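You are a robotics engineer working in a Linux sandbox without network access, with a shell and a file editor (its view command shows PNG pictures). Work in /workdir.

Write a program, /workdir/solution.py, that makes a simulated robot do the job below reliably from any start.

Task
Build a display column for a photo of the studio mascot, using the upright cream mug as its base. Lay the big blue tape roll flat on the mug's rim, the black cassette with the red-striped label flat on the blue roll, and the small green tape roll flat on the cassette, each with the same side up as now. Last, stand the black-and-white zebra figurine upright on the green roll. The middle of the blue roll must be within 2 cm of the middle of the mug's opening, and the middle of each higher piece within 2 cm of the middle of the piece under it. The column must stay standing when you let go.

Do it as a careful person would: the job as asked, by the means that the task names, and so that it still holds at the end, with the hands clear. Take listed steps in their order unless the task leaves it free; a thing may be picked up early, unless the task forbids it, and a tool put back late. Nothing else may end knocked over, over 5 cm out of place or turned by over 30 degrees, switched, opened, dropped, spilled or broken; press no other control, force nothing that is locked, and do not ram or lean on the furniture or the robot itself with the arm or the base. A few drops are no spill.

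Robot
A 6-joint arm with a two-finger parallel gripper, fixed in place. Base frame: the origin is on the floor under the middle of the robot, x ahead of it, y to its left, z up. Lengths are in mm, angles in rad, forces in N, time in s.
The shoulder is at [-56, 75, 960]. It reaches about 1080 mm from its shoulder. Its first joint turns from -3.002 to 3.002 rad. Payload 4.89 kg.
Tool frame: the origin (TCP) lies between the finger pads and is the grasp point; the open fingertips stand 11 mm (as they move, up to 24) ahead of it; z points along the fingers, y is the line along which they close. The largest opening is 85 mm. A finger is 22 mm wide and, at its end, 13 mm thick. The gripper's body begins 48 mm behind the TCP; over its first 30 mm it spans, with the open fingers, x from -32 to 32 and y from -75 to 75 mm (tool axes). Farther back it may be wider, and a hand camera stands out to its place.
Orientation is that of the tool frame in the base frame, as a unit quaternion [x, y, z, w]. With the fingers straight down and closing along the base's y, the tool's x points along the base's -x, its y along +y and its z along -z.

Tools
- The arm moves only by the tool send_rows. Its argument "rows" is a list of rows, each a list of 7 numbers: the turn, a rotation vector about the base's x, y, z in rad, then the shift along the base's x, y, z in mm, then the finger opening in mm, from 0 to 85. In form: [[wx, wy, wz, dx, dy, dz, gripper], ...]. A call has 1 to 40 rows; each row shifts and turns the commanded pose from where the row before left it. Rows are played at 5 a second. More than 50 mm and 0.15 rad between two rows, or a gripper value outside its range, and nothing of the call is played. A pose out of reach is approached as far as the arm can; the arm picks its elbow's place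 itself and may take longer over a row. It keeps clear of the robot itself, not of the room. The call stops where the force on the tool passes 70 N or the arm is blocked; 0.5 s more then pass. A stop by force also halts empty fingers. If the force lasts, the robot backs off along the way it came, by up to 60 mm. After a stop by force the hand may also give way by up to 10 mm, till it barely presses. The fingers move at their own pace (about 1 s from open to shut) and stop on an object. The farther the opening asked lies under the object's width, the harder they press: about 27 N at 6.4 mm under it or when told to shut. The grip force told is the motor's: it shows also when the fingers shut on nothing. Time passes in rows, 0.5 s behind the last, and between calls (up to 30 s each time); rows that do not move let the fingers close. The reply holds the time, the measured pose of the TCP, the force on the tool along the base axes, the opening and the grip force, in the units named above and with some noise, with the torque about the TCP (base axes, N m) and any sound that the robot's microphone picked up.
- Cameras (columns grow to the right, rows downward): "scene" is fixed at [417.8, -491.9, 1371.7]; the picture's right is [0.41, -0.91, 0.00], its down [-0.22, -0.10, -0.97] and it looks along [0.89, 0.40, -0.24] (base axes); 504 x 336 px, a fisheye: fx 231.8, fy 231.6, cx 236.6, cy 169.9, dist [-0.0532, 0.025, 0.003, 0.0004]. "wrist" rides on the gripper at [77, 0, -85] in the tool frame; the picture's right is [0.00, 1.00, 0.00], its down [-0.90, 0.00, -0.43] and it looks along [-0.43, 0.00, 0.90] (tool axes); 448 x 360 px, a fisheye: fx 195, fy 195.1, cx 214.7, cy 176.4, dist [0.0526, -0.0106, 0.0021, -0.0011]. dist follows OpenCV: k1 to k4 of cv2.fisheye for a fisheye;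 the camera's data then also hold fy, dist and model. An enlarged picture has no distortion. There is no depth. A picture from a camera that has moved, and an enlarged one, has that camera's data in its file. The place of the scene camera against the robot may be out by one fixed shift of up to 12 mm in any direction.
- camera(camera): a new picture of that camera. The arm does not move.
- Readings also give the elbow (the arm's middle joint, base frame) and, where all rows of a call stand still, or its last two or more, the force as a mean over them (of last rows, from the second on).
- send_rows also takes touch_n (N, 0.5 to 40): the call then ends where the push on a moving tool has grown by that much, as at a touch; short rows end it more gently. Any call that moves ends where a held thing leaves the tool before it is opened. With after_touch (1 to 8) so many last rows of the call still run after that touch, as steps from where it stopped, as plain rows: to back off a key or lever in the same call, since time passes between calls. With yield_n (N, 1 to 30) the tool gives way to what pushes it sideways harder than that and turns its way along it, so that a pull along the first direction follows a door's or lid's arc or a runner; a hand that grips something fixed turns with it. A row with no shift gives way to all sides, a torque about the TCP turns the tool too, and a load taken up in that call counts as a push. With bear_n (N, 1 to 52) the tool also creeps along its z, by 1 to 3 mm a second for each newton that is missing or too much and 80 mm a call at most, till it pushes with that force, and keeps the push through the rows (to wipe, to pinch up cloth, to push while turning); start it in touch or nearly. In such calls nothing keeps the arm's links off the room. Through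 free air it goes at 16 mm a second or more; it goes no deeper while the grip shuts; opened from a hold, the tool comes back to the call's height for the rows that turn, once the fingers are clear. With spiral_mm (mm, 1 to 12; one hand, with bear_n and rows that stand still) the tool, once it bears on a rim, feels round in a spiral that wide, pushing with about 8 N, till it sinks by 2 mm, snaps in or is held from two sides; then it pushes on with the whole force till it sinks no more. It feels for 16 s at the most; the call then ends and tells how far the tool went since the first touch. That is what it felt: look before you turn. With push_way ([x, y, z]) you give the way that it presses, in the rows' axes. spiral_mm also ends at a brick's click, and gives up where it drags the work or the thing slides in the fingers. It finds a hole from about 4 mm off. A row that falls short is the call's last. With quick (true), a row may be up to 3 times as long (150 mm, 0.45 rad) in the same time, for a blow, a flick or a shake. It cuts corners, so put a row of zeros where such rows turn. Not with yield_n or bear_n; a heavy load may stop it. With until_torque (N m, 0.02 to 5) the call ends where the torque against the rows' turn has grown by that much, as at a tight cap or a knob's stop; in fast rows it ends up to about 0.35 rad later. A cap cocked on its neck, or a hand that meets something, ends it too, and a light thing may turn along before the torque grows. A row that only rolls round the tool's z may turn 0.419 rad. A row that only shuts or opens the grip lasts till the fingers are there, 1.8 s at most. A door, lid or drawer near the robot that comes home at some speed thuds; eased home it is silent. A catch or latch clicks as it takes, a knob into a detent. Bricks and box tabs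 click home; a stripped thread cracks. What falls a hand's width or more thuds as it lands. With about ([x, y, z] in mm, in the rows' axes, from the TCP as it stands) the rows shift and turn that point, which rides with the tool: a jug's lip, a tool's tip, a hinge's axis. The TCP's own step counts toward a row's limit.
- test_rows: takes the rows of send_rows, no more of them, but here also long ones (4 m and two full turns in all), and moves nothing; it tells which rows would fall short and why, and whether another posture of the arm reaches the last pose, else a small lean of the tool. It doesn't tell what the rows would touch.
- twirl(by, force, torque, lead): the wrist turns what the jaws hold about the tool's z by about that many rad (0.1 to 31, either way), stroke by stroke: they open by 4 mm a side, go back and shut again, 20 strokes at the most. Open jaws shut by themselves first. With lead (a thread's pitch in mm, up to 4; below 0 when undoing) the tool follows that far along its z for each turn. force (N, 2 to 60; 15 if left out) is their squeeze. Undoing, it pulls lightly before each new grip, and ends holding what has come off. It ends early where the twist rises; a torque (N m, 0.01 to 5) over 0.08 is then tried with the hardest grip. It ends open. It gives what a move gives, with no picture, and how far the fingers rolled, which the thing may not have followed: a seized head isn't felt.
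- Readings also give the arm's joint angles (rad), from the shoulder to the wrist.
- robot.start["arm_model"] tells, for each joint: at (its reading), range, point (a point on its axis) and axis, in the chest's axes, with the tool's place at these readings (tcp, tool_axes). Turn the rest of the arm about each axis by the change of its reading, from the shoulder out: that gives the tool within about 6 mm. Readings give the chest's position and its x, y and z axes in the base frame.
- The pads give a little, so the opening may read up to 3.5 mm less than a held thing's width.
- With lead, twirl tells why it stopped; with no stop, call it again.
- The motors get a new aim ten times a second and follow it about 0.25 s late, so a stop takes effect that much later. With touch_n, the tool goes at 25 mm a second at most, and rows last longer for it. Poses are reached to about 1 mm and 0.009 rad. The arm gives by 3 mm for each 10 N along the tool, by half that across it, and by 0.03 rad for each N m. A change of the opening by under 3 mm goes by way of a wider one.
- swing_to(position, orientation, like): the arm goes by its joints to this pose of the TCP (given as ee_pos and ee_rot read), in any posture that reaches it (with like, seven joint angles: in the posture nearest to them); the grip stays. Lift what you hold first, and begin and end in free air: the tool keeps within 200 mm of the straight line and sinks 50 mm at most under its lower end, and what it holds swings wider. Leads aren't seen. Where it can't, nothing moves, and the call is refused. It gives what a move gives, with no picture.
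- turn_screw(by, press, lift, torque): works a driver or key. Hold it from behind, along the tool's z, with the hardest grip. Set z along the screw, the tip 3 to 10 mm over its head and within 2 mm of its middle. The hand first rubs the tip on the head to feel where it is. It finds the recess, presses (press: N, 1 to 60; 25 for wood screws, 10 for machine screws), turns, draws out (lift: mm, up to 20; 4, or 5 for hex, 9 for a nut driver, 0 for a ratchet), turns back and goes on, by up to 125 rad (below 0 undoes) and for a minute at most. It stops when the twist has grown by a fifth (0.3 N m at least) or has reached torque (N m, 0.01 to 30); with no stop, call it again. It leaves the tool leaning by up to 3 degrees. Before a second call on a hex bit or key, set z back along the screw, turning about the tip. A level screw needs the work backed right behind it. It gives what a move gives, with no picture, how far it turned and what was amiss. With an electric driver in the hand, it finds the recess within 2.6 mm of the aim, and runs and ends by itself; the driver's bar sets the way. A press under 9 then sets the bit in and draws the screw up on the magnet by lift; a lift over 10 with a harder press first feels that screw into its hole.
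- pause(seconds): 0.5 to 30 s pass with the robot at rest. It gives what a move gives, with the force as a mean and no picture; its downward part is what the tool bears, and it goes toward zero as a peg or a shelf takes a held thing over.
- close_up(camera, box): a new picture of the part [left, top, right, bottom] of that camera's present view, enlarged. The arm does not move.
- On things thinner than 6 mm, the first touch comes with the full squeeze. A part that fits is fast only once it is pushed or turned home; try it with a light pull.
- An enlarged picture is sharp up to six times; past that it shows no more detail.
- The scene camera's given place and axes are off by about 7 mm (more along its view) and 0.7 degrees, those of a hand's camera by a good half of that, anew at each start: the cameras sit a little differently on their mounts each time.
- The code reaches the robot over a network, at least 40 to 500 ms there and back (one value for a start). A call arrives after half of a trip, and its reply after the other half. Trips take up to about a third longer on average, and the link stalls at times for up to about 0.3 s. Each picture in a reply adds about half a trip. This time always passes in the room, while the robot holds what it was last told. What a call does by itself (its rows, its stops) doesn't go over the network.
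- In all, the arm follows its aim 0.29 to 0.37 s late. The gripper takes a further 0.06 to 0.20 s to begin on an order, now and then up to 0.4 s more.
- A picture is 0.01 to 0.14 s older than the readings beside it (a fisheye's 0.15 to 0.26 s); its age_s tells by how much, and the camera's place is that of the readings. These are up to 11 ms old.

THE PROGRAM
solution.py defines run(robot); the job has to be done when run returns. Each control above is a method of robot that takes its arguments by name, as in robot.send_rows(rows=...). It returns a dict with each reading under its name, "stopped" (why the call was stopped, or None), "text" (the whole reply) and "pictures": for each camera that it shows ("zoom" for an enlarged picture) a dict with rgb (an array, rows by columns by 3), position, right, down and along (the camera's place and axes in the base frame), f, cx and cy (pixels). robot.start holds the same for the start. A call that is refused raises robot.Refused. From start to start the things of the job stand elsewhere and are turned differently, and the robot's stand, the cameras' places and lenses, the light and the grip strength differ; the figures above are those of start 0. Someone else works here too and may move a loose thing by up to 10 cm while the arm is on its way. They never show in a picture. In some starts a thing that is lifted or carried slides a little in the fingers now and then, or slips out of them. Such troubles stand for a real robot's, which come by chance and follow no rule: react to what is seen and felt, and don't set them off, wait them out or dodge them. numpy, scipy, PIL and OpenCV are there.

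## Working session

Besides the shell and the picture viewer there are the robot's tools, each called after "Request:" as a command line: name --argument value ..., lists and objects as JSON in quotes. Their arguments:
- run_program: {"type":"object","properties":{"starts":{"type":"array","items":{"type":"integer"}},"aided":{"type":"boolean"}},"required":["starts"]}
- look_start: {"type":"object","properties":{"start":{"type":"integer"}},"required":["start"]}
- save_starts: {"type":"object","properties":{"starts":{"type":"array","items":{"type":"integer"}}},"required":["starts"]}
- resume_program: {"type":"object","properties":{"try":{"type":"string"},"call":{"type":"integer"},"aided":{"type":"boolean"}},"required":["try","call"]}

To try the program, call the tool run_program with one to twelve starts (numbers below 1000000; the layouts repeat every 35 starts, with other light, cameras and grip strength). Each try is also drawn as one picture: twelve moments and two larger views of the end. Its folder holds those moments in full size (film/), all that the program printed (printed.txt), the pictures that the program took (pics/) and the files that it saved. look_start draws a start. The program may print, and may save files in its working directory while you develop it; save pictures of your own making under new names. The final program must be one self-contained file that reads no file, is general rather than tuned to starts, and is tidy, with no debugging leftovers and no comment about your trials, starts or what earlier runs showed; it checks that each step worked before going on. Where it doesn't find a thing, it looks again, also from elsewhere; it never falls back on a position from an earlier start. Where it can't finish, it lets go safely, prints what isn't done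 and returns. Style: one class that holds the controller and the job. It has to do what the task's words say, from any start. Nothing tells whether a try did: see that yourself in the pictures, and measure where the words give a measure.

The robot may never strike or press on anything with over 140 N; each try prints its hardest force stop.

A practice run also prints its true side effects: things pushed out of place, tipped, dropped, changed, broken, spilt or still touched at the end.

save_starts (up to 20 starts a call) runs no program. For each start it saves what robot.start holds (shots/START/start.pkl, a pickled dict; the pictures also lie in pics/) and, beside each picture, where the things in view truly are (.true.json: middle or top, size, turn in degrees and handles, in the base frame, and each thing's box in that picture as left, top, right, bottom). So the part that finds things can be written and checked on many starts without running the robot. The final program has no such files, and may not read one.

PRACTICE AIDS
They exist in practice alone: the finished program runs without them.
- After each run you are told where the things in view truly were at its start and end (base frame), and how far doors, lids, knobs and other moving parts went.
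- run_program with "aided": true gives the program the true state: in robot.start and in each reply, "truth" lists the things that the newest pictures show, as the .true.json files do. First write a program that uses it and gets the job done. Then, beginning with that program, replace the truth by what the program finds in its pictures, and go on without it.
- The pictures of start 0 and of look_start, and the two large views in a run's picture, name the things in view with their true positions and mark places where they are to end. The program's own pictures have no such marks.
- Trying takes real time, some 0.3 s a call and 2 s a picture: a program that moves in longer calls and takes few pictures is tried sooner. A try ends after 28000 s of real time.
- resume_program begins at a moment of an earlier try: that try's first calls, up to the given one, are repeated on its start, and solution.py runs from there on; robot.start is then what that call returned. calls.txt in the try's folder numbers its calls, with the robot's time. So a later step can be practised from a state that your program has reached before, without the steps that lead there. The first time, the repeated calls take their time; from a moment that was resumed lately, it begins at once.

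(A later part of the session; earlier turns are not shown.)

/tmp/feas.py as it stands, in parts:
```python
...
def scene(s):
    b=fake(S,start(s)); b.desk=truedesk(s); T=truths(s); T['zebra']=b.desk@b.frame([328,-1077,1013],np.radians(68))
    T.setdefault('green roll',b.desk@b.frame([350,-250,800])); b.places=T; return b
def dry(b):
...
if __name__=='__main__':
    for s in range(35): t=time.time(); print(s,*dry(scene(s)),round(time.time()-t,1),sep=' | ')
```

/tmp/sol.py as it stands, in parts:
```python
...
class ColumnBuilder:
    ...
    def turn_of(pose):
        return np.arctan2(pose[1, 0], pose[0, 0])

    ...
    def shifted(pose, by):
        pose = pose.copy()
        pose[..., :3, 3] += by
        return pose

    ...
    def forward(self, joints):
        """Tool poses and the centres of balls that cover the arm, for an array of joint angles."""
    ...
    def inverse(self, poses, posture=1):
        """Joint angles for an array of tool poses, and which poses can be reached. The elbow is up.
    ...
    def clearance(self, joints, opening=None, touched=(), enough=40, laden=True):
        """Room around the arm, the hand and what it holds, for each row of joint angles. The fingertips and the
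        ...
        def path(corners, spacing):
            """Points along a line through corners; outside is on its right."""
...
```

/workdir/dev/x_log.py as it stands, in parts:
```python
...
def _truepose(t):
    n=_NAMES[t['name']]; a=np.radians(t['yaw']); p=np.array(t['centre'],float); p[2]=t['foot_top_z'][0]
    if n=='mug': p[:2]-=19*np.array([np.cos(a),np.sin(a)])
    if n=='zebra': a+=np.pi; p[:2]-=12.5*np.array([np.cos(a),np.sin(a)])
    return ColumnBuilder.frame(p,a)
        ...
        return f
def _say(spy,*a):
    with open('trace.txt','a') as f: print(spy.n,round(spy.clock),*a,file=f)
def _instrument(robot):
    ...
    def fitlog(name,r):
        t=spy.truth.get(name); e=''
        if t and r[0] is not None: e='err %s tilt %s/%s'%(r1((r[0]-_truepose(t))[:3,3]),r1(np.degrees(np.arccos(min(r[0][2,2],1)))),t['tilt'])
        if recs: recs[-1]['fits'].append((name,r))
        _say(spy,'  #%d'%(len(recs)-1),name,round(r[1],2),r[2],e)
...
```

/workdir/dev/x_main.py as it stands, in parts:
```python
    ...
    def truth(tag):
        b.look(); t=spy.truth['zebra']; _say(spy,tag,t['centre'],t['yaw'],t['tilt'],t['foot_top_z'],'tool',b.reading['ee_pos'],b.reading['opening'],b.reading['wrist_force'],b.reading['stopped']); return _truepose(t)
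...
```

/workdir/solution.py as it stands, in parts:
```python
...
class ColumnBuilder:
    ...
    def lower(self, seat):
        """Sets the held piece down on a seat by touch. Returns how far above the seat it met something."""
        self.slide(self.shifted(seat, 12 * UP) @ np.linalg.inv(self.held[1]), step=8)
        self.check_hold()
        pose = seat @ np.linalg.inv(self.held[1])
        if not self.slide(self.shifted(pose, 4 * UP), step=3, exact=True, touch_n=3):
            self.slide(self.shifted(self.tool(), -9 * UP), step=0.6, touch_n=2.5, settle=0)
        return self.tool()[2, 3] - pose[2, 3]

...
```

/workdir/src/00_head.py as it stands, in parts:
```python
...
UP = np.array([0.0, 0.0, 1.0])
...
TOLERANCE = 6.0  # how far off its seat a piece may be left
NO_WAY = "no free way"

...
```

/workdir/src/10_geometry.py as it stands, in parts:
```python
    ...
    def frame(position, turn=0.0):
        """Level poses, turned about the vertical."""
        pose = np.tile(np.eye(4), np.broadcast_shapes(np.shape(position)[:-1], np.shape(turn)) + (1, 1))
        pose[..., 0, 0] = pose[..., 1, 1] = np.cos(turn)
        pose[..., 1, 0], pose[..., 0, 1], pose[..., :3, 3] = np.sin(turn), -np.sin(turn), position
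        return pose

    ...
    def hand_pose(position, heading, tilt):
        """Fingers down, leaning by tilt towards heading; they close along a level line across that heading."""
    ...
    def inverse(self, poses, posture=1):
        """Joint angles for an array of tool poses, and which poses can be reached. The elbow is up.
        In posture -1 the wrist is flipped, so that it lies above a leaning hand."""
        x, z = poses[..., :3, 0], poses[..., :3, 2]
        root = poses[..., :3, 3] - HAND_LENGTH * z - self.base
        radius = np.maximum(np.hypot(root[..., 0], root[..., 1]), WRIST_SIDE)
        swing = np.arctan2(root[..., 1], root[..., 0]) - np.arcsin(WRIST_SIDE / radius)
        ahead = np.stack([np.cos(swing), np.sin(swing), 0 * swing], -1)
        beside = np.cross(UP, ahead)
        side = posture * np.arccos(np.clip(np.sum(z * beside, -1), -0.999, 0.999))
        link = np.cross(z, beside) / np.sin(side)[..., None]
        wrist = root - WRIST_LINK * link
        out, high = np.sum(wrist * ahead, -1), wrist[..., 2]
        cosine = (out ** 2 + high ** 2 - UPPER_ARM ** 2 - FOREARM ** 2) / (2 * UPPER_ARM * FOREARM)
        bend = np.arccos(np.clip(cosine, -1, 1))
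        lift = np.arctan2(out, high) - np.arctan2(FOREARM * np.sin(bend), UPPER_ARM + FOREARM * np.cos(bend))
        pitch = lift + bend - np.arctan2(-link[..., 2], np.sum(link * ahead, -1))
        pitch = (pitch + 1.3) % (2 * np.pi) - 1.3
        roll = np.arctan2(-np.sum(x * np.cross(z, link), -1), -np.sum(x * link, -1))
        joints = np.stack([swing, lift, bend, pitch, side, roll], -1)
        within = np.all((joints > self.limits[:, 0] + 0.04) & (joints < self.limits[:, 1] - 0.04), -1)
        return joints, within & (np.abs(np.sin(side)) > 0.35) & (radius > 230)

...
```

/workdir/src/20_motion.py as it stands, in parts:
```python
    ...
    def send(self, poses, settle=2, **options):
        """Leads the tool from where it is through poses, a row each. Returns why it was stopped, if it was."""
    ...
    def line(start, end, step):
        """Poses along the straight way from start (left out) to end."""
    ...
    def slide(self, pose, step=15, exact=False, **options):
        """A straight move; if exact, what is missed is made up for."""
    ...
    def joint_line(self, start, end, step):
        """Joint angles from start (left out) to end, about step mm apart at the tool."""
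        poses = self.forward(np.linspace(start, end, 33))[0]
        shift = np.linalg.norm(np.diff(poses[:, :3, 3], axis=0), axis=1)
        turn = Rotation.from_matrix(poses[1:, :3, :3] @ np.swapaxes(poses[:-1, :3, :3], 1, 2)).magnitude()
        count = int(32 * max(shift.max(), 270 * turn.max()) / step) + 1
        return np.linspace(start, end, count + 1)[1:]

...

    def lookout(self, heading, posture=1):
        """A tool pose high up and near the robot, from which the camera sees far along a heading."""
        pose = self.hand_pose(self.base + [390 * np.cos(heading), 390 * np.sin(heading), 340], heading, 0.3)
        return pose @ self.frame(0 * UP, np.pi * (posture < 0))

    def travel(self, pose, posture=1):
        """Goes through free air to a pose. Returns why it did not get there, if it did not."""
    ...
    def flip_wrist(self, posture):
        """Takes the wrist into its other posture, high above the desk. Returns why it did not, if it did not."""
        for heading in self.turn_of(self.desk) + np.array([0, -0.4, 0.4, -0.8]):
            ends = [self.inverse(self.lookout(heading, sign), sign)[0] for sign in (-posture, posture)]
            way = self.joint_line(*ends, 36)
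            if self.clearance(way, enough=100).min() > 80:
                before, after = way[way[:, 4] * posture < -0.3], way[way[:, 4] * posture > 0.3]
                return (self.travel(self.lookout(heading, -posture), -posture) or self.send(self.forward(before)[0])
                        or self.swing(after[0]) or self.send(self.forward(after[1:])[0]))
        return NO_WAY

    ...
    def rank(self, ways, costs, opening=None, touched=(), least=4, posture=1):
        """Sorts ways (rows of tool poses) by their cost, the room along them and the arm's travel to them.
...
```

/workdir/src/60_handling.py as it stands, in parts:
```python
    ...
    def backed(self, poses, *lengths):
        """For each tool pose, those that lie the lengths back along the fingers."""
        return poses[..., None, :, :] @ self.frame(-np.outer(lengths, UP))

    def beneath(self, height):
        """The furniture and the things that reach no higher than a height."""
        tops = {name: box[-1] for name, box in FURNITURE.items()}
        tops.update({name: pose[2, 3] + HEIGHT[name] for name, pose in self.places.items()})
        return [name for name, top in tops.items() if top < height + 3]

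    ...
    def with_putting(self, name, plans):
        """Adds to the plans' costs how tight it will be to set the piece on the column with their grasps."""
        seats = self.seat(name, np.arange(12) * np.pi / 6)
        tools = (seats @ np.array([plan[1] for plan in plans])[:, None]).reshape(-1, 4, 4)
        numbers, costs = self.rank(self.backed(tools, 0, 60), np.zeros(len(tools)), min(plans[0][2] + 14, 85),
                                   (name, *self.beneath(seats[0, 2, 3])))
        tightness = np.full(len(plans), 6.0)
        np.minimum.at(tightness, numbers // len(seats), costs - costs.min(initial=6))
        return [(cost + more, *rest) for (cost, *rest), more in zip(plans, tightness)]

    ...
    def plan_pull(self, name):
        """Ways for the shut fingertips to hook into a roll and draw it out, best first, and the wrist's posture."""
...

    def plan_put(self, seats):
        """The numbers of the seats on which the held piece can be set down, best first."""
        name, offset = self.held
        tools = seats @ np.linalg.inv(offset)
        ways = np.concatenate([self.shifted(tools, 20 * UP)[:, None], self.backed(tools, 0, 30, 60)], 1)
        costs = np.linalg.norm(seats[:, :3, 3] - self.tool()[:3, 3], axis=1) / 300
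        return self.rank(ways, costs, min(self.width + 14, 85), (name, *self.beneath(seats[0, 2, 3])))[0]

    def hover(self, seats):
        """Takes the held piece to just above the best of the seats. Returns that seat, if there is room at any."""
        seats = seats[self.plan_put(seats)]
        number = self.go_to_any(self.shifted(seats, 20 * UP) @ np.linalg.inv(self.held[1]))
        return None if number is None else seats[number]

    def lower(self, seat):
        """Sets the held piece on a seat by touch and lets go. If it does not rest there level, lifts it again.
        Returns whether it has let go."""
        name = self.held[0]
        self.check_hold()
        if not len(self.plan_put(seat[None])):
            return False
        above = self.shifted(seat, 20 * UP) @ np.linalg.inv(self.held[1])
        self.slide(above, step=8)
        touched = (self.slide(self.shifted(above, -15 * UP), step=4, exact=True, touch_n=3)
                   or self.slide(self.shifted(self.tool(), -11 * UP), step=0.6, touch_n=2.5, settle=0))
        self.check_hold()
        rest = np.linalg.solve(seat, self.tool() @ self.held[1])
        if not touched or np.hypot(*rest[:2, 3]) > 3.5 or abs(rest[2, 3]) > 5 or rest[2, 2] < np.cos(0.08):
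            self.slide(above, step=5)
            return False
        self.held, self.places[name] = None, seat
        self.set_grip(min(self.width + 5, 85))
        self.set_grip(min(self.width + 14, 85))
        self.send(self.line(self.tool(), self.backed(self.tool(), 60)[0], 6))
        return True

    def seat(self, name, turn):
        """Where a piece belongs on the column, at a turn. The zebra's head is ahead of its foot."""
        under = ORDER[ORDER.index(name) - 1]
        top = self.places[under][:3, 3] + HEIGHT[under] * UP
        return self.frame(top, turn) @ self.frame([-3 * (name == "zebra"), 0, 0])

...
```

```bash
cd /workdir; python3 - <<'E'
def sub(p,a,b,n=1):
    s=open(p).read(); assert a in s,(p,a); open(p,'w').write(s.replace(a,b) if n==0 else s.replace(a,b,n))
p='src/60_handling.py'
sub(p,'''        numbers, costs = self.rank(self.backed(tools, 0, 60), np.zeros(len(tools)), min(plans[0][2] + 14, 85),
                                   (name, *self.beneath(seats[0, 2, 3])))
''','''        numbers, costs = self.rank_puts(name, tools, plans[0][2], seats[0, 2, 3])
''')
s=open(p).read(); a=s.index('    def plan_put('); b=s.index('    def hover(')
s=s[:a]+'''    def rank_puts(self, name, tools, width, height):
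        """Ranks tool poses at which to set a piece down at a height: come from above, let go, draw back."""
        ways = np.concatenate([self.shifted(tools, HOVER * UP)[:, None], self.backed(tools, 0, 30, 60)], 1)
        return self.rank(ways, np.zeros(len(ways)), min(width + 14, 85), (name, *self.beneath(height)))

    def plan_put(self, seats):
        """The numbers of the seats on which the held piece can be set down, best first."""
        return self.rank_puts(self.held[0], seats @ np.linalg.inv(self.held[1]), self.width, seats[0, 2, 3])[0]

'''+s[b:]
s=s.replace('self.shifted(seats, 20 * UP)','self.shifted(seats, HOVER * UP)').replace('self.shifted(seat, 20 * UP)','self.shifted(seat, HOVER * UP)').replace('self.shifted(above, -15 * UP)','self.shifted(above, (5 - HOVER) * UP)')
open(p,'w').write(s)
sub('src/00_head.py','NO_WAY =','HOVER = 16.0  # how high over its seat a piece is measured before it is lowered\nNO_WAY =')
E
cat > /tmp/dbg.py <<'E'
import sys; sys.path.insert(0,'/tmp')
from feas2 import *
for s in (17,19):
    b=scene(s)
    for n in('blue roll','cassette'): b.places[n]=b.seat(n,0.)
    W,po=b.plan_pull('green roll'); J=b.inverse(W[:5,0],po)[0]; print(J); b.grip=0
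    for sg in(1,-1): print(b.inverse(b.lookout(b.turn_of(b.desk),sg),sg))
    q=b.inverse(b.lookout(b.turn_of(b.desk),po),po)[0]
    way=b.joint_line(q,J[0],30); print(b.clearance(way).round()); print((np.linalg.inv(b.desk)@b.forward(way)[0])[:,:3,3].round().T)
for s in (5,23): print(dry(scene(s)))
E
python3 /tmp/dbg.py
```

```text
[[-1.64  0.85  1.19 -0.09 -1.21 -1.4 ]
 [-1.56  0.84  1.21 -0.05 -1.43 -1.26]
 [-1.47  0.86  1.17 -0.06 -1.65 -1.13]
 [-1.56  0.86  1.14 -0.17 -1.44 -1.66]
 [-1.63  0.88  1.11 -0.21 -1.23 -1.81]]
(array([-2.01, -0.41,  1.57,  1.44,  1.45, -0.42]), np.True_)
(array([-2.01,  0.08,  1.03,  4.52, -1.45, -0.42]), np.True_)
[40. 40. 40. 40. 40. 40. 40. 40. 40. 40. 40. 40. 40. 40. 40. 40. 40. 40.
 40. 40. 40. 40. 40. 40. 40. 40. 40. 40. 40. 40. 40. 40. 40. 40. 40. 40.
 40. 40. 40. 40. 40. 40. 40. 40. 40. 40. 40. 40. 40. 40. 40. 40. 40. 40.
 40. 40. 40. 30. 11. -8. -9. -9. -9. -9.  4. 16. 14.]
[[-173. -185. -197. -209. -219. -229. -239. -247. -254. -260. -265. -269.
  -271. -272. -271. -268. -264. -259. -252. -243. -233. -221. -207. -193.
  -176. -159. -140. -120.  -99.  -78.  -55.  -32.   -8.   16.   40.   65.
    89.  114.  138.  161.  184.  206.  227.  247.  266.  284.  301.  316.
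   329.  341.  351.  359.  366.  370.  373.  374.  373.  370.  366.  359.
   351.  342.  330.  317.  303.  288.  271.]
 [-480. -472. -464. -456. -449. -442. -435. -430. -424. -419. -415. -411.
  -408. -406. -404. -403. -402. -401. -401. -402. -403. -405. -406. -408.
  -411. -413. -416. -419. -421. -424. -427. -430. -432. -435. -437. -439.
  -440. -442. -443. -443. -444. -443. -443. -442. -440. -438. -436. -433.
  -430. -426. -422. -418. -413. -408. -402. -397. -391. -385. -378. -372.
  -366. -359. -352. -346. -339. -333. -326.]
 [1298. 1298. 1300. 1303. 1307. 1313. 1321. 1330. 1340. 1350. 1362. 1375.
  1389. 1402. 1417. 1432. 1446. 1461. 1476. 1490. 1504. 1517. 1529. 1541.
  1551. 1561. 1569. 1576. 1581. 1585. 1587. 1588. 1587. 1584. 1580. 1573.
  1565. 1555. 1543. 1529. 1514. 1497. 1479. 1459. 1437. 1414. 1390. 1365.
  1339. 1312. 1284. 1256. 1227. 1198. 1169. 1139. 1110. 1081. 1053. 1025.
   998.  971.  946.  921.  898.  876.  856.]]
[[-0.23  0.73  1.43  0.05 -1.37 -1.69]
 [-0.32  0.75  1.39 -0.01 -1.15 -1.44]
 [-0.32  0.75  1.39 -0.01 -1.15 -1.83]
 [-0.14  0.74  1.41  0.05 -1.6  -1.55]
 [-0.39  0.81  1.29 -0.13 -0.95 -2.  ]]
(array([-0.43, -0.41,  1.57,  1.44,  1.45, -0.42]), np.True_)
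(array([-0.43,  0.08,  1.03,  4.52, -1.45, -0.42]), np.True_)
[40. 40. 40. 40. 40. 40. 40. 40. 40. 40. 40. 40. 40. 40. 40. 40. 40. 40.
 40. 40. 40. 40. 40. 40. 40. 40. 40. 40. 40. 40. 40. 40. 40. 40. 40. 40.
 40. 40. 40. 40. 40. 40. 40. 40. 40. 40. 40. 40. 40. 40. 40. 40. 36. 32.
 30. 31. 27. 13. -9. -9. -9. -9. -9. -4.  9. 26.]
[[-114. -127. -140. -152. -163. -174. -184. -193. -201. -207. -213. -217.
  -219. -221. -220. -219. -215. -210. -203. -195. -185. -174. -161. -147.
  -132. -115.  -97.  -77.  -57.  -36.  -14.    8.   31.   54.   78.  101.
   125.  148.  171.  194.  216.  237.  257.  276.  294.  311.  326.  340.
   352.  363.  372.  379.  384.  388.  390.  389.  387.  384.  378.  370.
   361.  351.  338.  324.  309.  292.]
 [-343. -335. -328. -321. -315. -309. -303. -298. -294. -290. -286. -284.
  -281. -280. -279. -279. -279. -280. -282. -284. -286. -290. -293. -297.
  -302. -307. -312. -318. -323. -329. -335. -342. -348. -354. -360. -366.
  -372. -377. -382. -387. -392. -396. -400. -403. -406. -408. -410. -411.
  -412. -412. -412. -411. -410. -408. -405. -402. -398. -394. -390. -385.
  -380. -374. -368. -362. -356. -349.]
 [1298. 1297. 1298. 1300. 1304. 1310. 1317. 1325. 1335. 1346. 1357. 1370.
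  1383. 1396. 1411. 1425. 1440. 1454. 1469. 1483. 1496. 1509. 1522. 1533.
  1543. 1552. 1560. 1567. 1572. 1576. 1578. 1578. 1576. 1573. 1568. 1561.
  1552. 1542. 1529. 1515. 1499. 1482. 1462. 1442. 1420. 1396. 1371. 1346.
  1319. 1291. 1263. 1234. 1204. 1175. 1145. 1115. 1086. 1057. 1028. 1000.
   973.  947.  921.  897.  874.  853.]]
['blue c2.1 t0 put20', 'cass c3.7 t11 put5', 'PULL p1 room20 to [ 175. -226.] route 2', 'gree c2.6 t11 put0', 'zebr c2.3 t0 put35']
['blue c2.0 t0 put19', 'cass c2.1 t0 put9', 'PULL p-1 room12 to [ 203. -224.] route 4', 'gree c2.2 t0 put9', 'zebr c5.5 t65 put14 d12']
```

```bash
cd /workdir; python3 - <<'E'
def sub(p,a,b,n=1):
    s=open(p).read(); assert a in s,(p,a); open(p,'w').write(s.replace(a,b) if n==0 else s.replace(a,b,n))
sub('src/10_geometry.py','''        pitch = (pitch + 1.3) % (2 * np.pi) - 1.3
''','')
p='src/20_motion.py'
sub(p,'''    def lookout(self, heading, posture=1):''','''    def lookout(self, heading):''')
sub(p,'''        pose = self.hand_pose(self.base + [390 * np.cos(heading), 390 * np.sin(heading), 340], heading, 0.3)
        return pose @ self.frame(0 * UP, np.pi * (posture < 0))
''','''        return self.hand_pose(self.base + [390 * np.cos(heading), 390 * np.sin(heading), 340], heading, 0.3)
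''')
sub(p,'''            ends = [self.inverse(self.lookout(heading, sign), sign)[0] for sign in (-posture, posture)]
            way = self.joint_line(*ends, 36)
''','''            plain = self.inverse(self.lookout(heading))[0]
            start, end = [np.array([*plain[:3], -0.6, -plain[4], 0]), plain][::posture]
            way = self.joint_line(start, end, 36)
''')
sub(p,'self.travel(self.lookout(heading, -posture), -posture)','self.travel(self.forward(start)[0], -posture)')
sub('src/00_head.py','HOVER = 16.0  # how high over its seat a piece is measured before it is lowered','HOVER = (-12, 0, 14)  # from its seat to where a piece is measured before it is lowered, along the desk\'s axes')
p='src/60_handling.py'
sub(p,'self.shifted(tools, HOVER * UP)','self.above(tools)')
sub(p,'self.shifted(seats, HOVER * UP)','self.above(seats)')
sub(p,'''        above = self.shifted(seat, HOVER * UP) @ np.linalg.inv(self.held[1])
        self.slide(above, step=8)
        touched = (self.slide(self.shifted(above, (5 - HOVER) * UP), step=4, exact=True, touch_n=3)
''','''        pose = seat @ np.linalg.inv(self.held[1])
        self.slide(self.above(pose), step=8)
        touched = (self.slide(self.shifted(pose, 4 * UP), step=3, exact=True, touch_n=3)
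''')
sub(p,'''            self.slide(above, step=5)
''','''            self.send([self.shifted(pose, 4 * UP), *self.line(self.shifted(pose, 4 * UP), self.above(pose), 5)])
''')
sub(p,'''    def beneath(''','''    def above(self, poses):
        return self.shifted(poses, self.desk[:3, :3] @ HOVER)

    def beneath(''')
sub('/tmp/feas.py','b.inverse(b.lookout(b.turn_of(b.desk),po),po)[0]','b.inverse(b.lookout(b.turn_of(b.desk)))[0]*([1]*6 if po>0 else [1,1,1,0,-1,0])+[0,0,0,-.6*(po<0),0,0]')
sub('/tmp/feas.py','for s in range(35):','for s in map(int,sys.argv[1:]):')
sub('dev/x_log.py',"        if t and r[0] is not None:","        if name=='desk': e=_deskerr(b,r[0],spy)\n        if t and r[0] is not None:")
sub('dev/x_log.py',"def _say(","def _deskerr(b,D,spy):\n    t=spy.truth.get('zebra')\n    return 'zebra at %s'%np.round((np.linalg.inv(D)@_truepose(t))[:2,3]-[328,-1077],1) if t else ''\ndef _say(")
E
python3 /tmp/feas.py 5 8 12 17 19 21 23 27 30; cd dev; python3 build.py x_log.py
```

```text
5 | blue c2.1 t0 put20 | cass c3.7 t11 put5 | PULL p1 room20 to [ 175. -226.] route 2 | gree c2.6 t17 put6 | zebr c2.2 t0 put35 | 15.8
8 | blue c2.0 t0 put35 | cass c2.3 t0 put34 | PULL p-1 room13 to [ 203. -250.] route 2 | gree c2.2 t0 put34 | zebr NOGRASP | 13.1
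12 | blue c2.0 t0 put35 | cass c2.0 t0 put34 | PULL p-1 room10 to [ 203. -276.] route 2 | gree c2.2 t6 put34 | zebr c5.5 t65 put23 d12 | 12.7
17 | blue c2.0 t0 put35 | cass c1.9 t0 put35 | PULL p-1 room13 to [ 203. -276.] route 3 | gree c2.1 t6 put35 | zebr c5.6 t65 put24 d12 | 18.9
19 | blue c1.9 t0 put34 | cass c2.0 t0 put35 | PULL p-1 room11 to [ 204. -279.] route 2 | gree c2.1 t6 put34 | zebr c6.5 t65 put28 d6 | 17.5
21 | blue c1.9 t0 put35 | cass c2.4 t0 put34 | PULL p-1 room10 to [ 205. -277.] route 4 | gree c2.1 t6 put34 | zebr NOGRASP | 18.2
23 | blue c2.0 t0 put19 | cass c2.1 t0 put9 | PULL p-1 room12 to [ 203. -224.] route 3 | gree c2.2 t0 put9 | zebr c5.5 t65 put14 d12 | 16.8
27 | blue c1.9 t0 put34 | cass c2.2 t0 put34 | PULL p-1 room10 to [ 205. -280.] route 3 | gree c2.1 t6 put34 | zebr c5.5 t65 put29 d12 | 17.8
30 | blue c1.9 t0 put34 | cass c2.0 t0 put35 | PULL p-1 room13 to [ 203. -282.] route 2 | gree c2.1 t6 put35 | zebr c5.5 t65 put26 d12 | 20.2
```

Request:
run_program --starts '[11,0,27]' --aided true

```text
start 11: the program ran to its end; ended at 346 s after 172 calls; force stops 0; side effects: none; picture: runs/015_start11/film.png
truly, at the start (base frame, mm): masking tape middle [696.0, 33.0, 812.0], turned 115.0 degrees; mug middle [587.0, -82.0, 847.0], turned 153.0 degrees; cassette middle [813.0, 140.0, 804.0], turned -135.0 degrees; insulating tape middle [909.0, -27.0, 809.0], turned 43.0 degrees; zebra figurine middle [367.0, -671.0, 1056.0], turned -157.0 degrees
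truly, at the end (base frame, mm): masking tape middle [603.0, -91.0, 907.0], turned 110.0 degrees; mug middle [587.0, -82.0, 847.0], turned 153.0 degrees; cassette middle [605.0, -91.0, 924.0], turned -110.0 degrees; insulating tape middle [605.0, -95.0, 938.0], turned 32.0 degrees; zebra figurine middle [611.0, -87.0, 991.0], turned -129.0 degrees
truly, parts that move: interface level dial turns from 0 (shut) to 270 (open) degrees: 130 at the start, 130 to 130 on the way, 130 at the end; interface link button slides from 0 (shut) to 2 (open) mm: -0 at the start, -0 to -0 on the way, -0 at the end; interface cut button slides from 0 (shut) to 2 (open) mm: -0 at the start, -0 to -0 on the way, -0 at the end; interface 48v button slides from 0 (shut) to 2 (open) mm: -0 at the start, -0 to -0 on the way, -0 at the end; interface mute button slides from 0 (shut) to 2 (open) mm: -0 at the start, -0 to -0 on the way, -0 at the end; recorder record button slides from 0 (shut) to 2 (open) mm: -0 at the start, -0 to -0 on the way, -0 at the end; interface phase button slides from 0 (shut) to 2 (open) mm: -0 at the start, -0 to -0 on the way, -0 at the end; recorder play button slides from 0 (shut) to 2 (open) mm: -0 at the start, -0 to -0 on the way, -0 at the end
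Trying again: the cassette slipped out of the fingers.
The column stands.

start 0: the program ran to its end; ended at 386 s after 202 calls; force stops 0; side effects: none; picture: runs/015_start0/film.png
truly, at the start (base frame, mm): masking tape middle [512.0, 324.0, 812.0], turned 163.0 degrees; mug middle [552.0, 143.0, 847.0], turned 124.0 degrees; cassette middle [544.0, 517.0, 804.0], turned -90.0 degrees; insulating tape middle [820.0, 365.0, 809.0], turned 70.0 degrees; zebra figurine middle [783.0, -415.0, 1056.0], turned -112.0 degrees
truly, at the end (base frame, mm): masking tape middle [562.0, 129.0, 907.0], turned 138.0 degrees; mug middle [552.0, 143.0, 847.0], turned 124.0 degrees; cassette middle [562.0, 128.0, 924.0], turned -110.0 degrees; insulating tape middle [562.0, 134.0, 938.0], turned 53.0 degrees; zebra figurine middle [561.0, 143.0, 991.0], turned -79.0 degrees
truly, parts that move: interface level dial turns from 0 (shut) to 270 (open) degrees: 130 at the start, 130 to 130 on the way, 130 at the end; piano c 2 key turns from 0 (shut) to 3 (open) degrees: -0 at the start, -0 to -0 on the way, -0 at the end; piano d 2 key turns from 0 (shut) to 3 (open) degrees: -0 at the start, -0 to -0 on the way, -0 at the end; piano e 2 key turns from 0 (shut) to 3 (open) degrees: -0 at the start, -0 to -0 on the way, -0 at the end; interface link button slides from 0 (shut) to 2 (open) mm: -0 at the start, -0 to -0 on the way, -0 at the end; interface cut button slides from 0 (shut) to 2 (open) mm: -0 at the start, -0 to -0 on the way, -0 at the end; interface 48v button slides from 0 (shut) to 2 (open) mm: -0 at the start, -0 to -0 on the way, -0 at the end; recorder record button slides from 0 (shut) to 2 (open) mm: -0 at the start,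 -0 to -0 on the way, -0 at the end
Trying again: the blue roll slipped out of the fingers.
Trying again: the cassette slipped out of the fingers.
The column stands.

start 27: the program ran to its end; ended at 436 s after 194 calls; force stops 0; side effects: none; picture: runs/015_start27/film.png
truly, at the start (base frame, mm): masking tape middle [459.0, 427.0, 812.0], turned 50.0 degrees; mug middle [554.0, 313.0, 847.0], turned 154.0 degrees; cassette middle [352.0, 604.0, 804.0], turned -45.0 degrees; insulating tape middle [691.0, 647.0, 809.0], turned -20.0 degrees; zebra figurine middle [1130.0, 120.0, 1056.0], turned -67.0 degrees; fn key middle [673.0, 231.0, 807.0], slid to -0.0 (shut 0.0, open 2.0); ctrl key middle [657.0, 248.0, 807.0], slid to -0.0 (shut 0.0, open 2.0); alt key middle [689.0, 214.0, 807.0], slid to -0.0 (shut 0.0, open 2.0); shift key middle [677.0, 254.0, 809.0], slid to -0.0 (shut 0.0, open 2.0); caps key middle [686.0, 270.0, 810.0], slid to -0.0 (shut 0.0, open 2.0); space bar middle [737.0, 164.0, 807.0], slid to -0.0 (shut 0.0, open 2.0); tab key middle [698.0, 284.0, 812.0], slid to -0.0 (shut 0.0, open 2.0); esc key middle [723.0, 310.0, 815.0], slid to -0.0 (shut 0.0, open 2.0); controller phones knob middle [861.0, 270.0, 875.0], turned to 0.0 degrees (shut 0.0, open 270.0); interface level dial middle [720.0, 394.0, 846.0], turned to 130.0 degrees (shut 0.0, open 270.0); controller volume knob middle [896.0, 231.0, 877.0], turned to 100.0 degrees (shut 0.0, open 270.0)
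truly, at the end (base frame, mm): masking tape middle [570.0, 304.0, 907.0], turned 28.0 degrees; mug middle [554.0, 313.0, 847.0], turned 154.0 degrees; cassette middle [572.0, 305.0, 924.0], turned -80.0 degrees; insulating tape middle [691.0, 647.0, 809.0], turned -20.0 degrees; zebra figurine middle [1130.0, 120.0, 1056.0], turned -67.0 degrees; audio interface middle [720.0, 455.0, 830.0], turned -46.0 degrees; router input 7 button middle [748.0, 714.0, 832.0], slid to -0.0 (shut 0.0, open 2.0); router input 8 button middle [762.0, 700.0, 832.0], slid to -0.0 (shut 0.0, open 2.0); router input 6 button middle [733.0, 729.0, 832.0], slid to -0.0 (shut 0.0, open 2.0); router output 7 button middle [748.0, 714.0, 815.0], slid to -0.0 (shut 0.0, open 2.0); router input 9 button middle [777.0, 685.0, 832.0], slid to -0.0 (shut 0.0, open 2.0); router output 8 button middle [762.0, 700.0, 815.0], slid to -0.0 (shut 0.0, open 2.0); router output 6 button middle [733.0, 729.0, 815.0], slid to -0.0 (shut 0.0, open 2.0); router output 9 button middle [777.0, 685.0, 815.0], slid to -0.0 (shut 0.0, open 2.0); router input 10 button middle [791.0, 671.0, 832.0], slid to -0.0 (shut 0.0, open 2.0); router input 5 button middle [715.0, 748.0, 832.0], slid to -0.0 (shut 0.0, open 2.0)
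truly, parts that move: fn key slides from 0 (shut) to 2 (open) mm: -0 at the start, -0 to -0 on the way, -0 at the end; ctrl key slides from 0 (shut) to 2 (open) mm: -0 at the start, -0 to -0 on the way, -0 at the end; alt key slides from 0 (shut) to 2 (open) mm: -0 at the start, -0 to -0 on the way, -0 at the end; shift key slides from 0 (shut) to 2 (open) mm: -0 at the start, -0 to -0 on the way, -0 at the end; caps key slides from 0 (shut) to 2 (open) mm: -0 at the start, -0 to -0 on the way, -0 at the end; space bar slides from 0 (shut) to 2 (open) mm: -0 at the start, -0 to -0 on the way, -0 at the end; tab key slides from 0 (shut) to 2 (open) mm: -0 at the start, -0 to -0 on the way, -0 at the end; esc key slides from 0 (shut) to 2 (open) mm: -0 at the start, -0 to -0 on the way, -0 at the end
Trying again: the cassette slipped out of the fingers.
Trying again: the hand met something while it drew out the green roll.
Trying again: the hand met something while it drew out the green roll.
Trying again: the hand met something while it drew out the green roll.
Trying again: the hand met something while it drew out the green roll.
Trying again: the hand met something while it drew out the green roll.
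Trying again: the hand met something while it drew out the green roll.
Trying again: the hand met something while it drew out the green roll.
Trying again: the hand met something while it drew out the green roll.
Trying again: the hand met something while it drew out the green roll.
Trying again: the hand met something while it drew out the green roll.
Trying again: the hand met something while it drew out the green roll.
Stopped: the hand met something while it drew out the green roll.
Not done: green roll, zebra not on the column.
```

View /workdir/runs/015_start0/film.png

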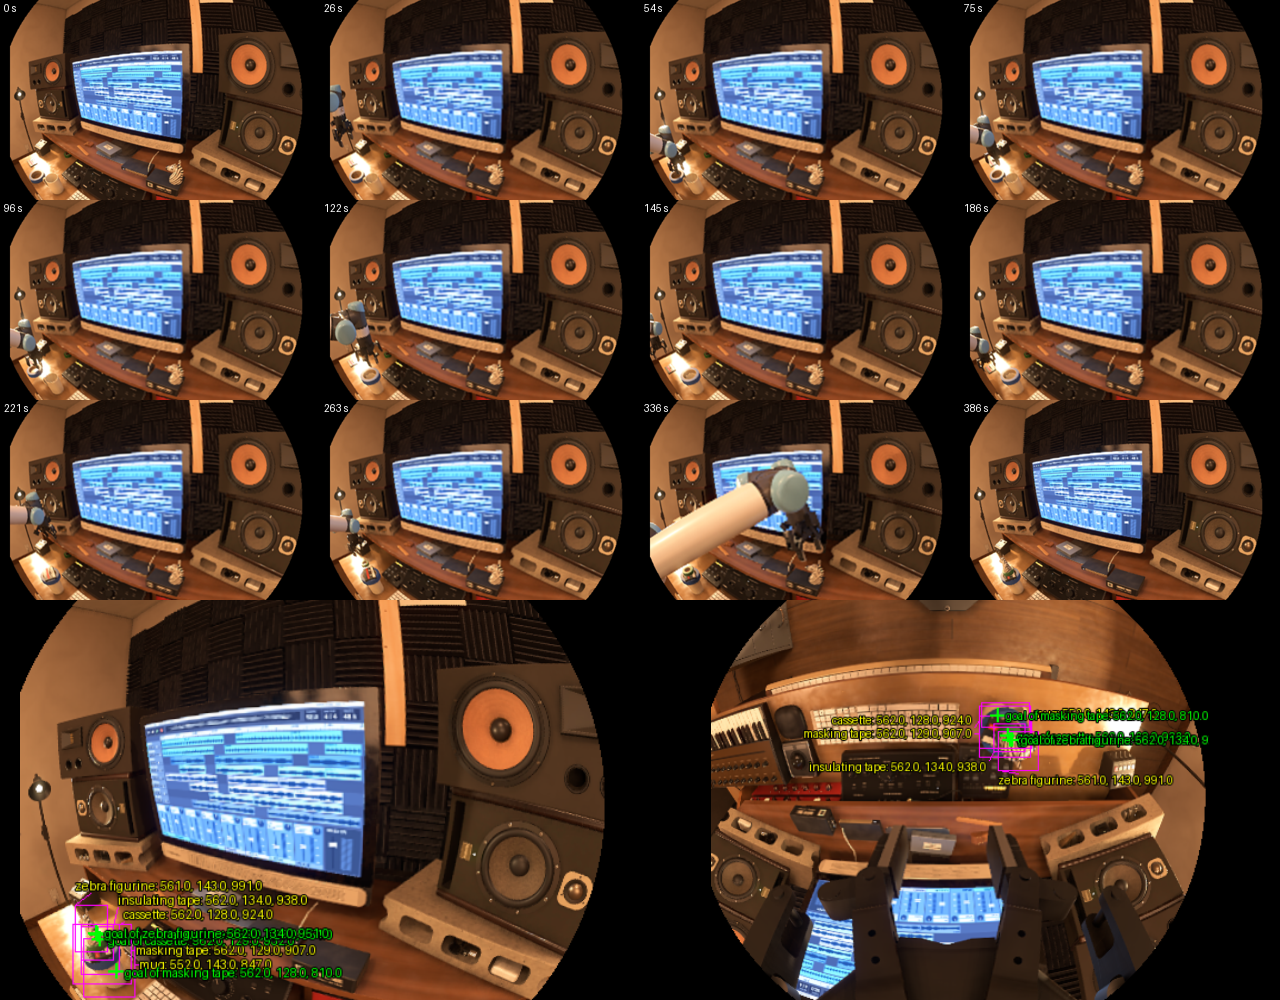

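```bash
cd /workdir; cat runs/015_start0/trace.txt | cut -c1-170 | sed -n '17,200p' | grep -v " locate\| hover\| check_column\| glance"; echo; grep -A14 -m1 pull_out runs/015_start27/trace.txt | cut -c1-220; grep '!!' runs/015_start11/trace.txt | cut -c1-220
```

```text
14 38   #6 blue roll 1.0 351 err [-0.0, -0.1, 0.0] tilt 0.0/0
14 38  mount [0.3, -0.5, 1.7, 0.5, 0.4, -0.1]
14 38   #6 desk 0.98 50 zebra at [0.4 2. ]
14 38 stack blue roll
16 42   #7 blue roll 1.0 88 err [0.1, -0.1, 0.0] tilt 0.0/0
16 42 pick blue roll
19 49   #8 blue roll 0.99 74 err [0.1, -0.0, 0.0] tilt 0.0/0
22 54   #9 blue roll 1.0 66 err [0.2, 0.2, 0.0] tilt 0.0/0
29 66 !! send_rows stopped in row 10: the held thing left the tool; the commanded pose is now the measured one [556.9, 344.1, 871.7] 0.1 [-0.2, 0.1, 0.5] []
29 66 stack blue roll
31 68   #10 blue roll 1.0 88 err [0.6, -0.2, -1.0] tilt 0.0/0
31 68 pick blue roll
34 77   #11 blue roll 1.0 75 err [-0.1, 0.4, -1.0] tilt 0.0/0
37 83   #12 blue roll 1.0 66 err [-0.4, 0.7, -1.0] tilt 0.0/0
44 96   #13 blue roll 1.0 53 err [-0.5, 1.0, 0.5] tilt 0.7/0
44 96  held 18.9 tilt 0.4 [0.4, 0.4, 1.8, 2.2, 1.6, -1.4]
44 96 put
46 99   #14 mug 1.0 56 err [-0.6, 0.7, 0.0] tilt 0.0/0
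47 99   #15 blue roll 0.96 51 err [-0.0, -0.3, 0.7] tilt 0.4/1
49 102   #16 mug 0.95 18 err [-1.2, 3.0, 0.0] tilt 0.0/0
49 102  moved nan
51 105   #17 mug 1.0 56 err [-0.8, 0.6, 0.0] tilt 0.0/0
52 105   #18 blue roll 0.96 51 err [-0.9, -0.1, -0.7] tilt 0.5/0
54 107   #19 mug 1.0 18 err [-1.5, 3.1, 0.0] tilt 0.0/0
54 107  moved nan
54 107 lower
55 107   #20 blue roll 0.98 52 err [-0.5, -0.3, 0.8] tilt 0.3/1
60 115   #21 blue roll 0.94 50 err [-0.8, 0.5, 0.1] tilt 0.4/1
63 122  ok [-1.2, -0.4, -0.2] 32.9
65 124   #22 blue roll 1.0 88 err [-0.2, -0.1, 0.0] tilt 0.0/0
65 124 stack cassette
67 128   #23 cassette 0.95 76 err [-0.4, -0.3, 0.0] tilt 0.0/0
67 128 pick cassette
70 138   #24 cassette 0.15 12 err [28.7, 50.2, 0.0] tilt 0.0/0
72 141   #25 cassette 0.11 9 err [28.0, 52.2, 0.0] tilt 0.0/0
73 141   #26 cassette 1.0 80 err [-0.1, 0.1, 0.0] tilt 0.0/0
75 145   #27 cassette 0.91 73 err [-0.3, 0.4, 0.0] tilt 0.0/0
78 153   #28 cassette 1.0 80 err [-0.5, 0.1, 0.0] tilt 0.0/0
81 158   #29 cassette 0.88 70 err [-0.1, 0.2, 0.0] tilt 0.0/0
86 167 !! send_rows stopped in row 10: the held thing left the tool; the commanded pose is now the measured one [499.7, 451.9, 861.7] 0.0 [-0.3, 0.0, 0.8] []
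86 167 stack cassette
88 169   #30 cassette 0.92 74 err [-0.8, -0.5, -0.7] tilt 0.0/0
88 169 pick cassette
91 179   #31 cassette 0.98 78 err [-0.8, -0.4, -0.7] tilt 0.0/0
94 184   #32 cassette 0.89 71 err [-0.7, -0.3, -0.7] tilt 0.0/0
100 193   #33 cassette 0.93 62 err [0.0, -0.2, -0.2] tilt 1.1/0
100 193  held 63.9 tilt 0.1 [0.6, 0.5, 1.7, 2.2, 1.6, -1.1]
100 193 put
102 197   #34 blue roll 0.93 82 err [-0.2, 0.1, 0.0] tilt 0.0/0
103 197   #35 cassette 0.91 62 err [0.3, 0.1, 0.6] tilt 0.6/1
105 200   #36 blue roll 1.0 26 err [-0.3, -0.0, 0.0] tilt 0.0/0
105 200  moved 0.2
105 200 lower
106 200   #37 cassette 0.88 60 err [-0.4, 0.6, 0.2] tilt 1.0/1
112 208   #38 cassette 0.91 62 err [-0.3, -0.1, 0.9] tilt 0.2/1
115 215  ok [-0.6, 0.5, 0.1] 78.2
117 217   #39 cassette 0.85 68 err [-0.4, -0.1, 0.0] tilt 0.0/0
117 217 stack green roll
119 221   #40 green roll 1.0 64 err [0.3, -0.1, 0.0] tilt 0.0/0
119 221 pick green roll
119 221 pull_out green roll
122 233   #41 green roll 1.0 59 err [1.5, -0.7, 0.0] tilt 0.0/0
132 263   #42 green roll 0.09 6 err [24.9, -43.5, -0.0] tilt 0.0/0
133 263   #43 green roll 0.97 62 err [0.8, 0.2, -0.0] tilt 0.0/0
135 266   #44 green roll 1.0 64 err [-0.1, 0.3, -0.0] tilt 0.0/0
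138 276   #45 green roll 0.98 63 err [-0.2, 0.3, -0.0] tilt 0.0/0
141 282   #46 green roll 0.92 59 err [-0.0, 0.5, -0.0] tilt 0.0/0
149 293   #47 green roll 0.93 50 err [-0.2, 0.4, -0.8] tilt 0.3/0
149 293  held 62.1 tilt 0.2 [0.4, 0.6, 1.5, 2.1, 1.6, -1.5]
149 293 put
151 297   #48 cassette 0.8 64 err [-0.4, -0.0, 0.0] tilt 0.0/0
152 297   #49 green roll 0.87 47 err [-0.5, 0.4, -0.5] tilt 0.1/1
154 299   #50 cassette 0.77 24 err [1.1, 3.7, 0.0] tilt 0.0/0
154 299  moved 4.0
154 299 lower
155 299   #51 green roll 0.94 51 err [-0.3, 0.1, -0.0] tilt 0.3/0
162 309   #52 green roll 0.94 51 err [0.5, -0.4, -0.2] tilt 0.0/0
165 316  ok [0.8, 0.2, -0.1] 76.0
167 318   #53 green roll 1.0 64 err [0.1, -0.4, 0.0] tilt 0.0/0
167 318 stack zebra
167 318 survey
169 324   #54 zebra 0.99 133 err [-0.2, 0.1, -0.0] tilt 0.0/0
169 324 pick zebra
172 337   #55 zebra 0.96 78 err [0.9, 1.4, -0.0] tilt 0.0/0
175 342   #56 zebra 0.83 63 err [0.8, 1.1, -0.0] tilt 0.0/0
181 352   #57 zebra 0.96 64 err [-0.4, -0.3, -1.6] tilt 0.3/0
181 352  held 34.4 tilt 25.9 [-0.6, 0.9, 0.4, 1.4, 2.0, 1.4]
181 352 put
183 358   #58 green roll 1.0 64 err [-0.1, -0.7, 0.0] tilt 0.0/0
184 358   #59 zebra 0.94 64 err [-0.7, 0.0, -1.1] tilt 0.4/0
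186 360   #60 green roll 1.0 40 err [-0.0, -0.8, 0.0] tilt 0.0/0
186 360  moved 0.0
186 360 lower
187 360   #61 zebra 0.89 66 err [-0.5, -0.5, -0.9] tilt 0.6/1
194 371   #62 zebra 0.87 65 err [-0.4, -1.1, -2.0] tilt 0.7/1
197 378  ok [0.1, 0.3, 0.2] 48.1
199 380   #63 zebra 0.91 71 err [-1.0, 0.8, 0.0] tilt 0.0/0
201 382   #64 zebra 0.89 68 err [-0.9, 0.7, 0.0] tilt 0.0/0
201 382 stand_clear
202 386 end cpu 77

95 183 pull_out green roll
96 189 flip_wrist
102 208   #35 green roll 1.0 60 err [1.6, 0.7, 0.0] tilt 0.0/0
106 220 stack green roll
106 220 locate green roll
106 220 flip_wrist
106 220 flip_wrist
106 220 flip_wrist
106 220 flip_wrist
106 220 flip_wrist
106 220 flip_wrist
106 220 flip_wrist
106 220 flip_wrist
107 220   #36 green roll 1.0 59 err [1.2, 0.7, 0.0] tilt 0.0/0
107 220 pick green roll
64 128 !! send_rows stopped in row 11: the held thing left the tool; the commanded pose is now the measured one [669.2, -81.0, 998.0] 0.0 [-1.1, -0.4, 0.6] ['heard: thud']
```

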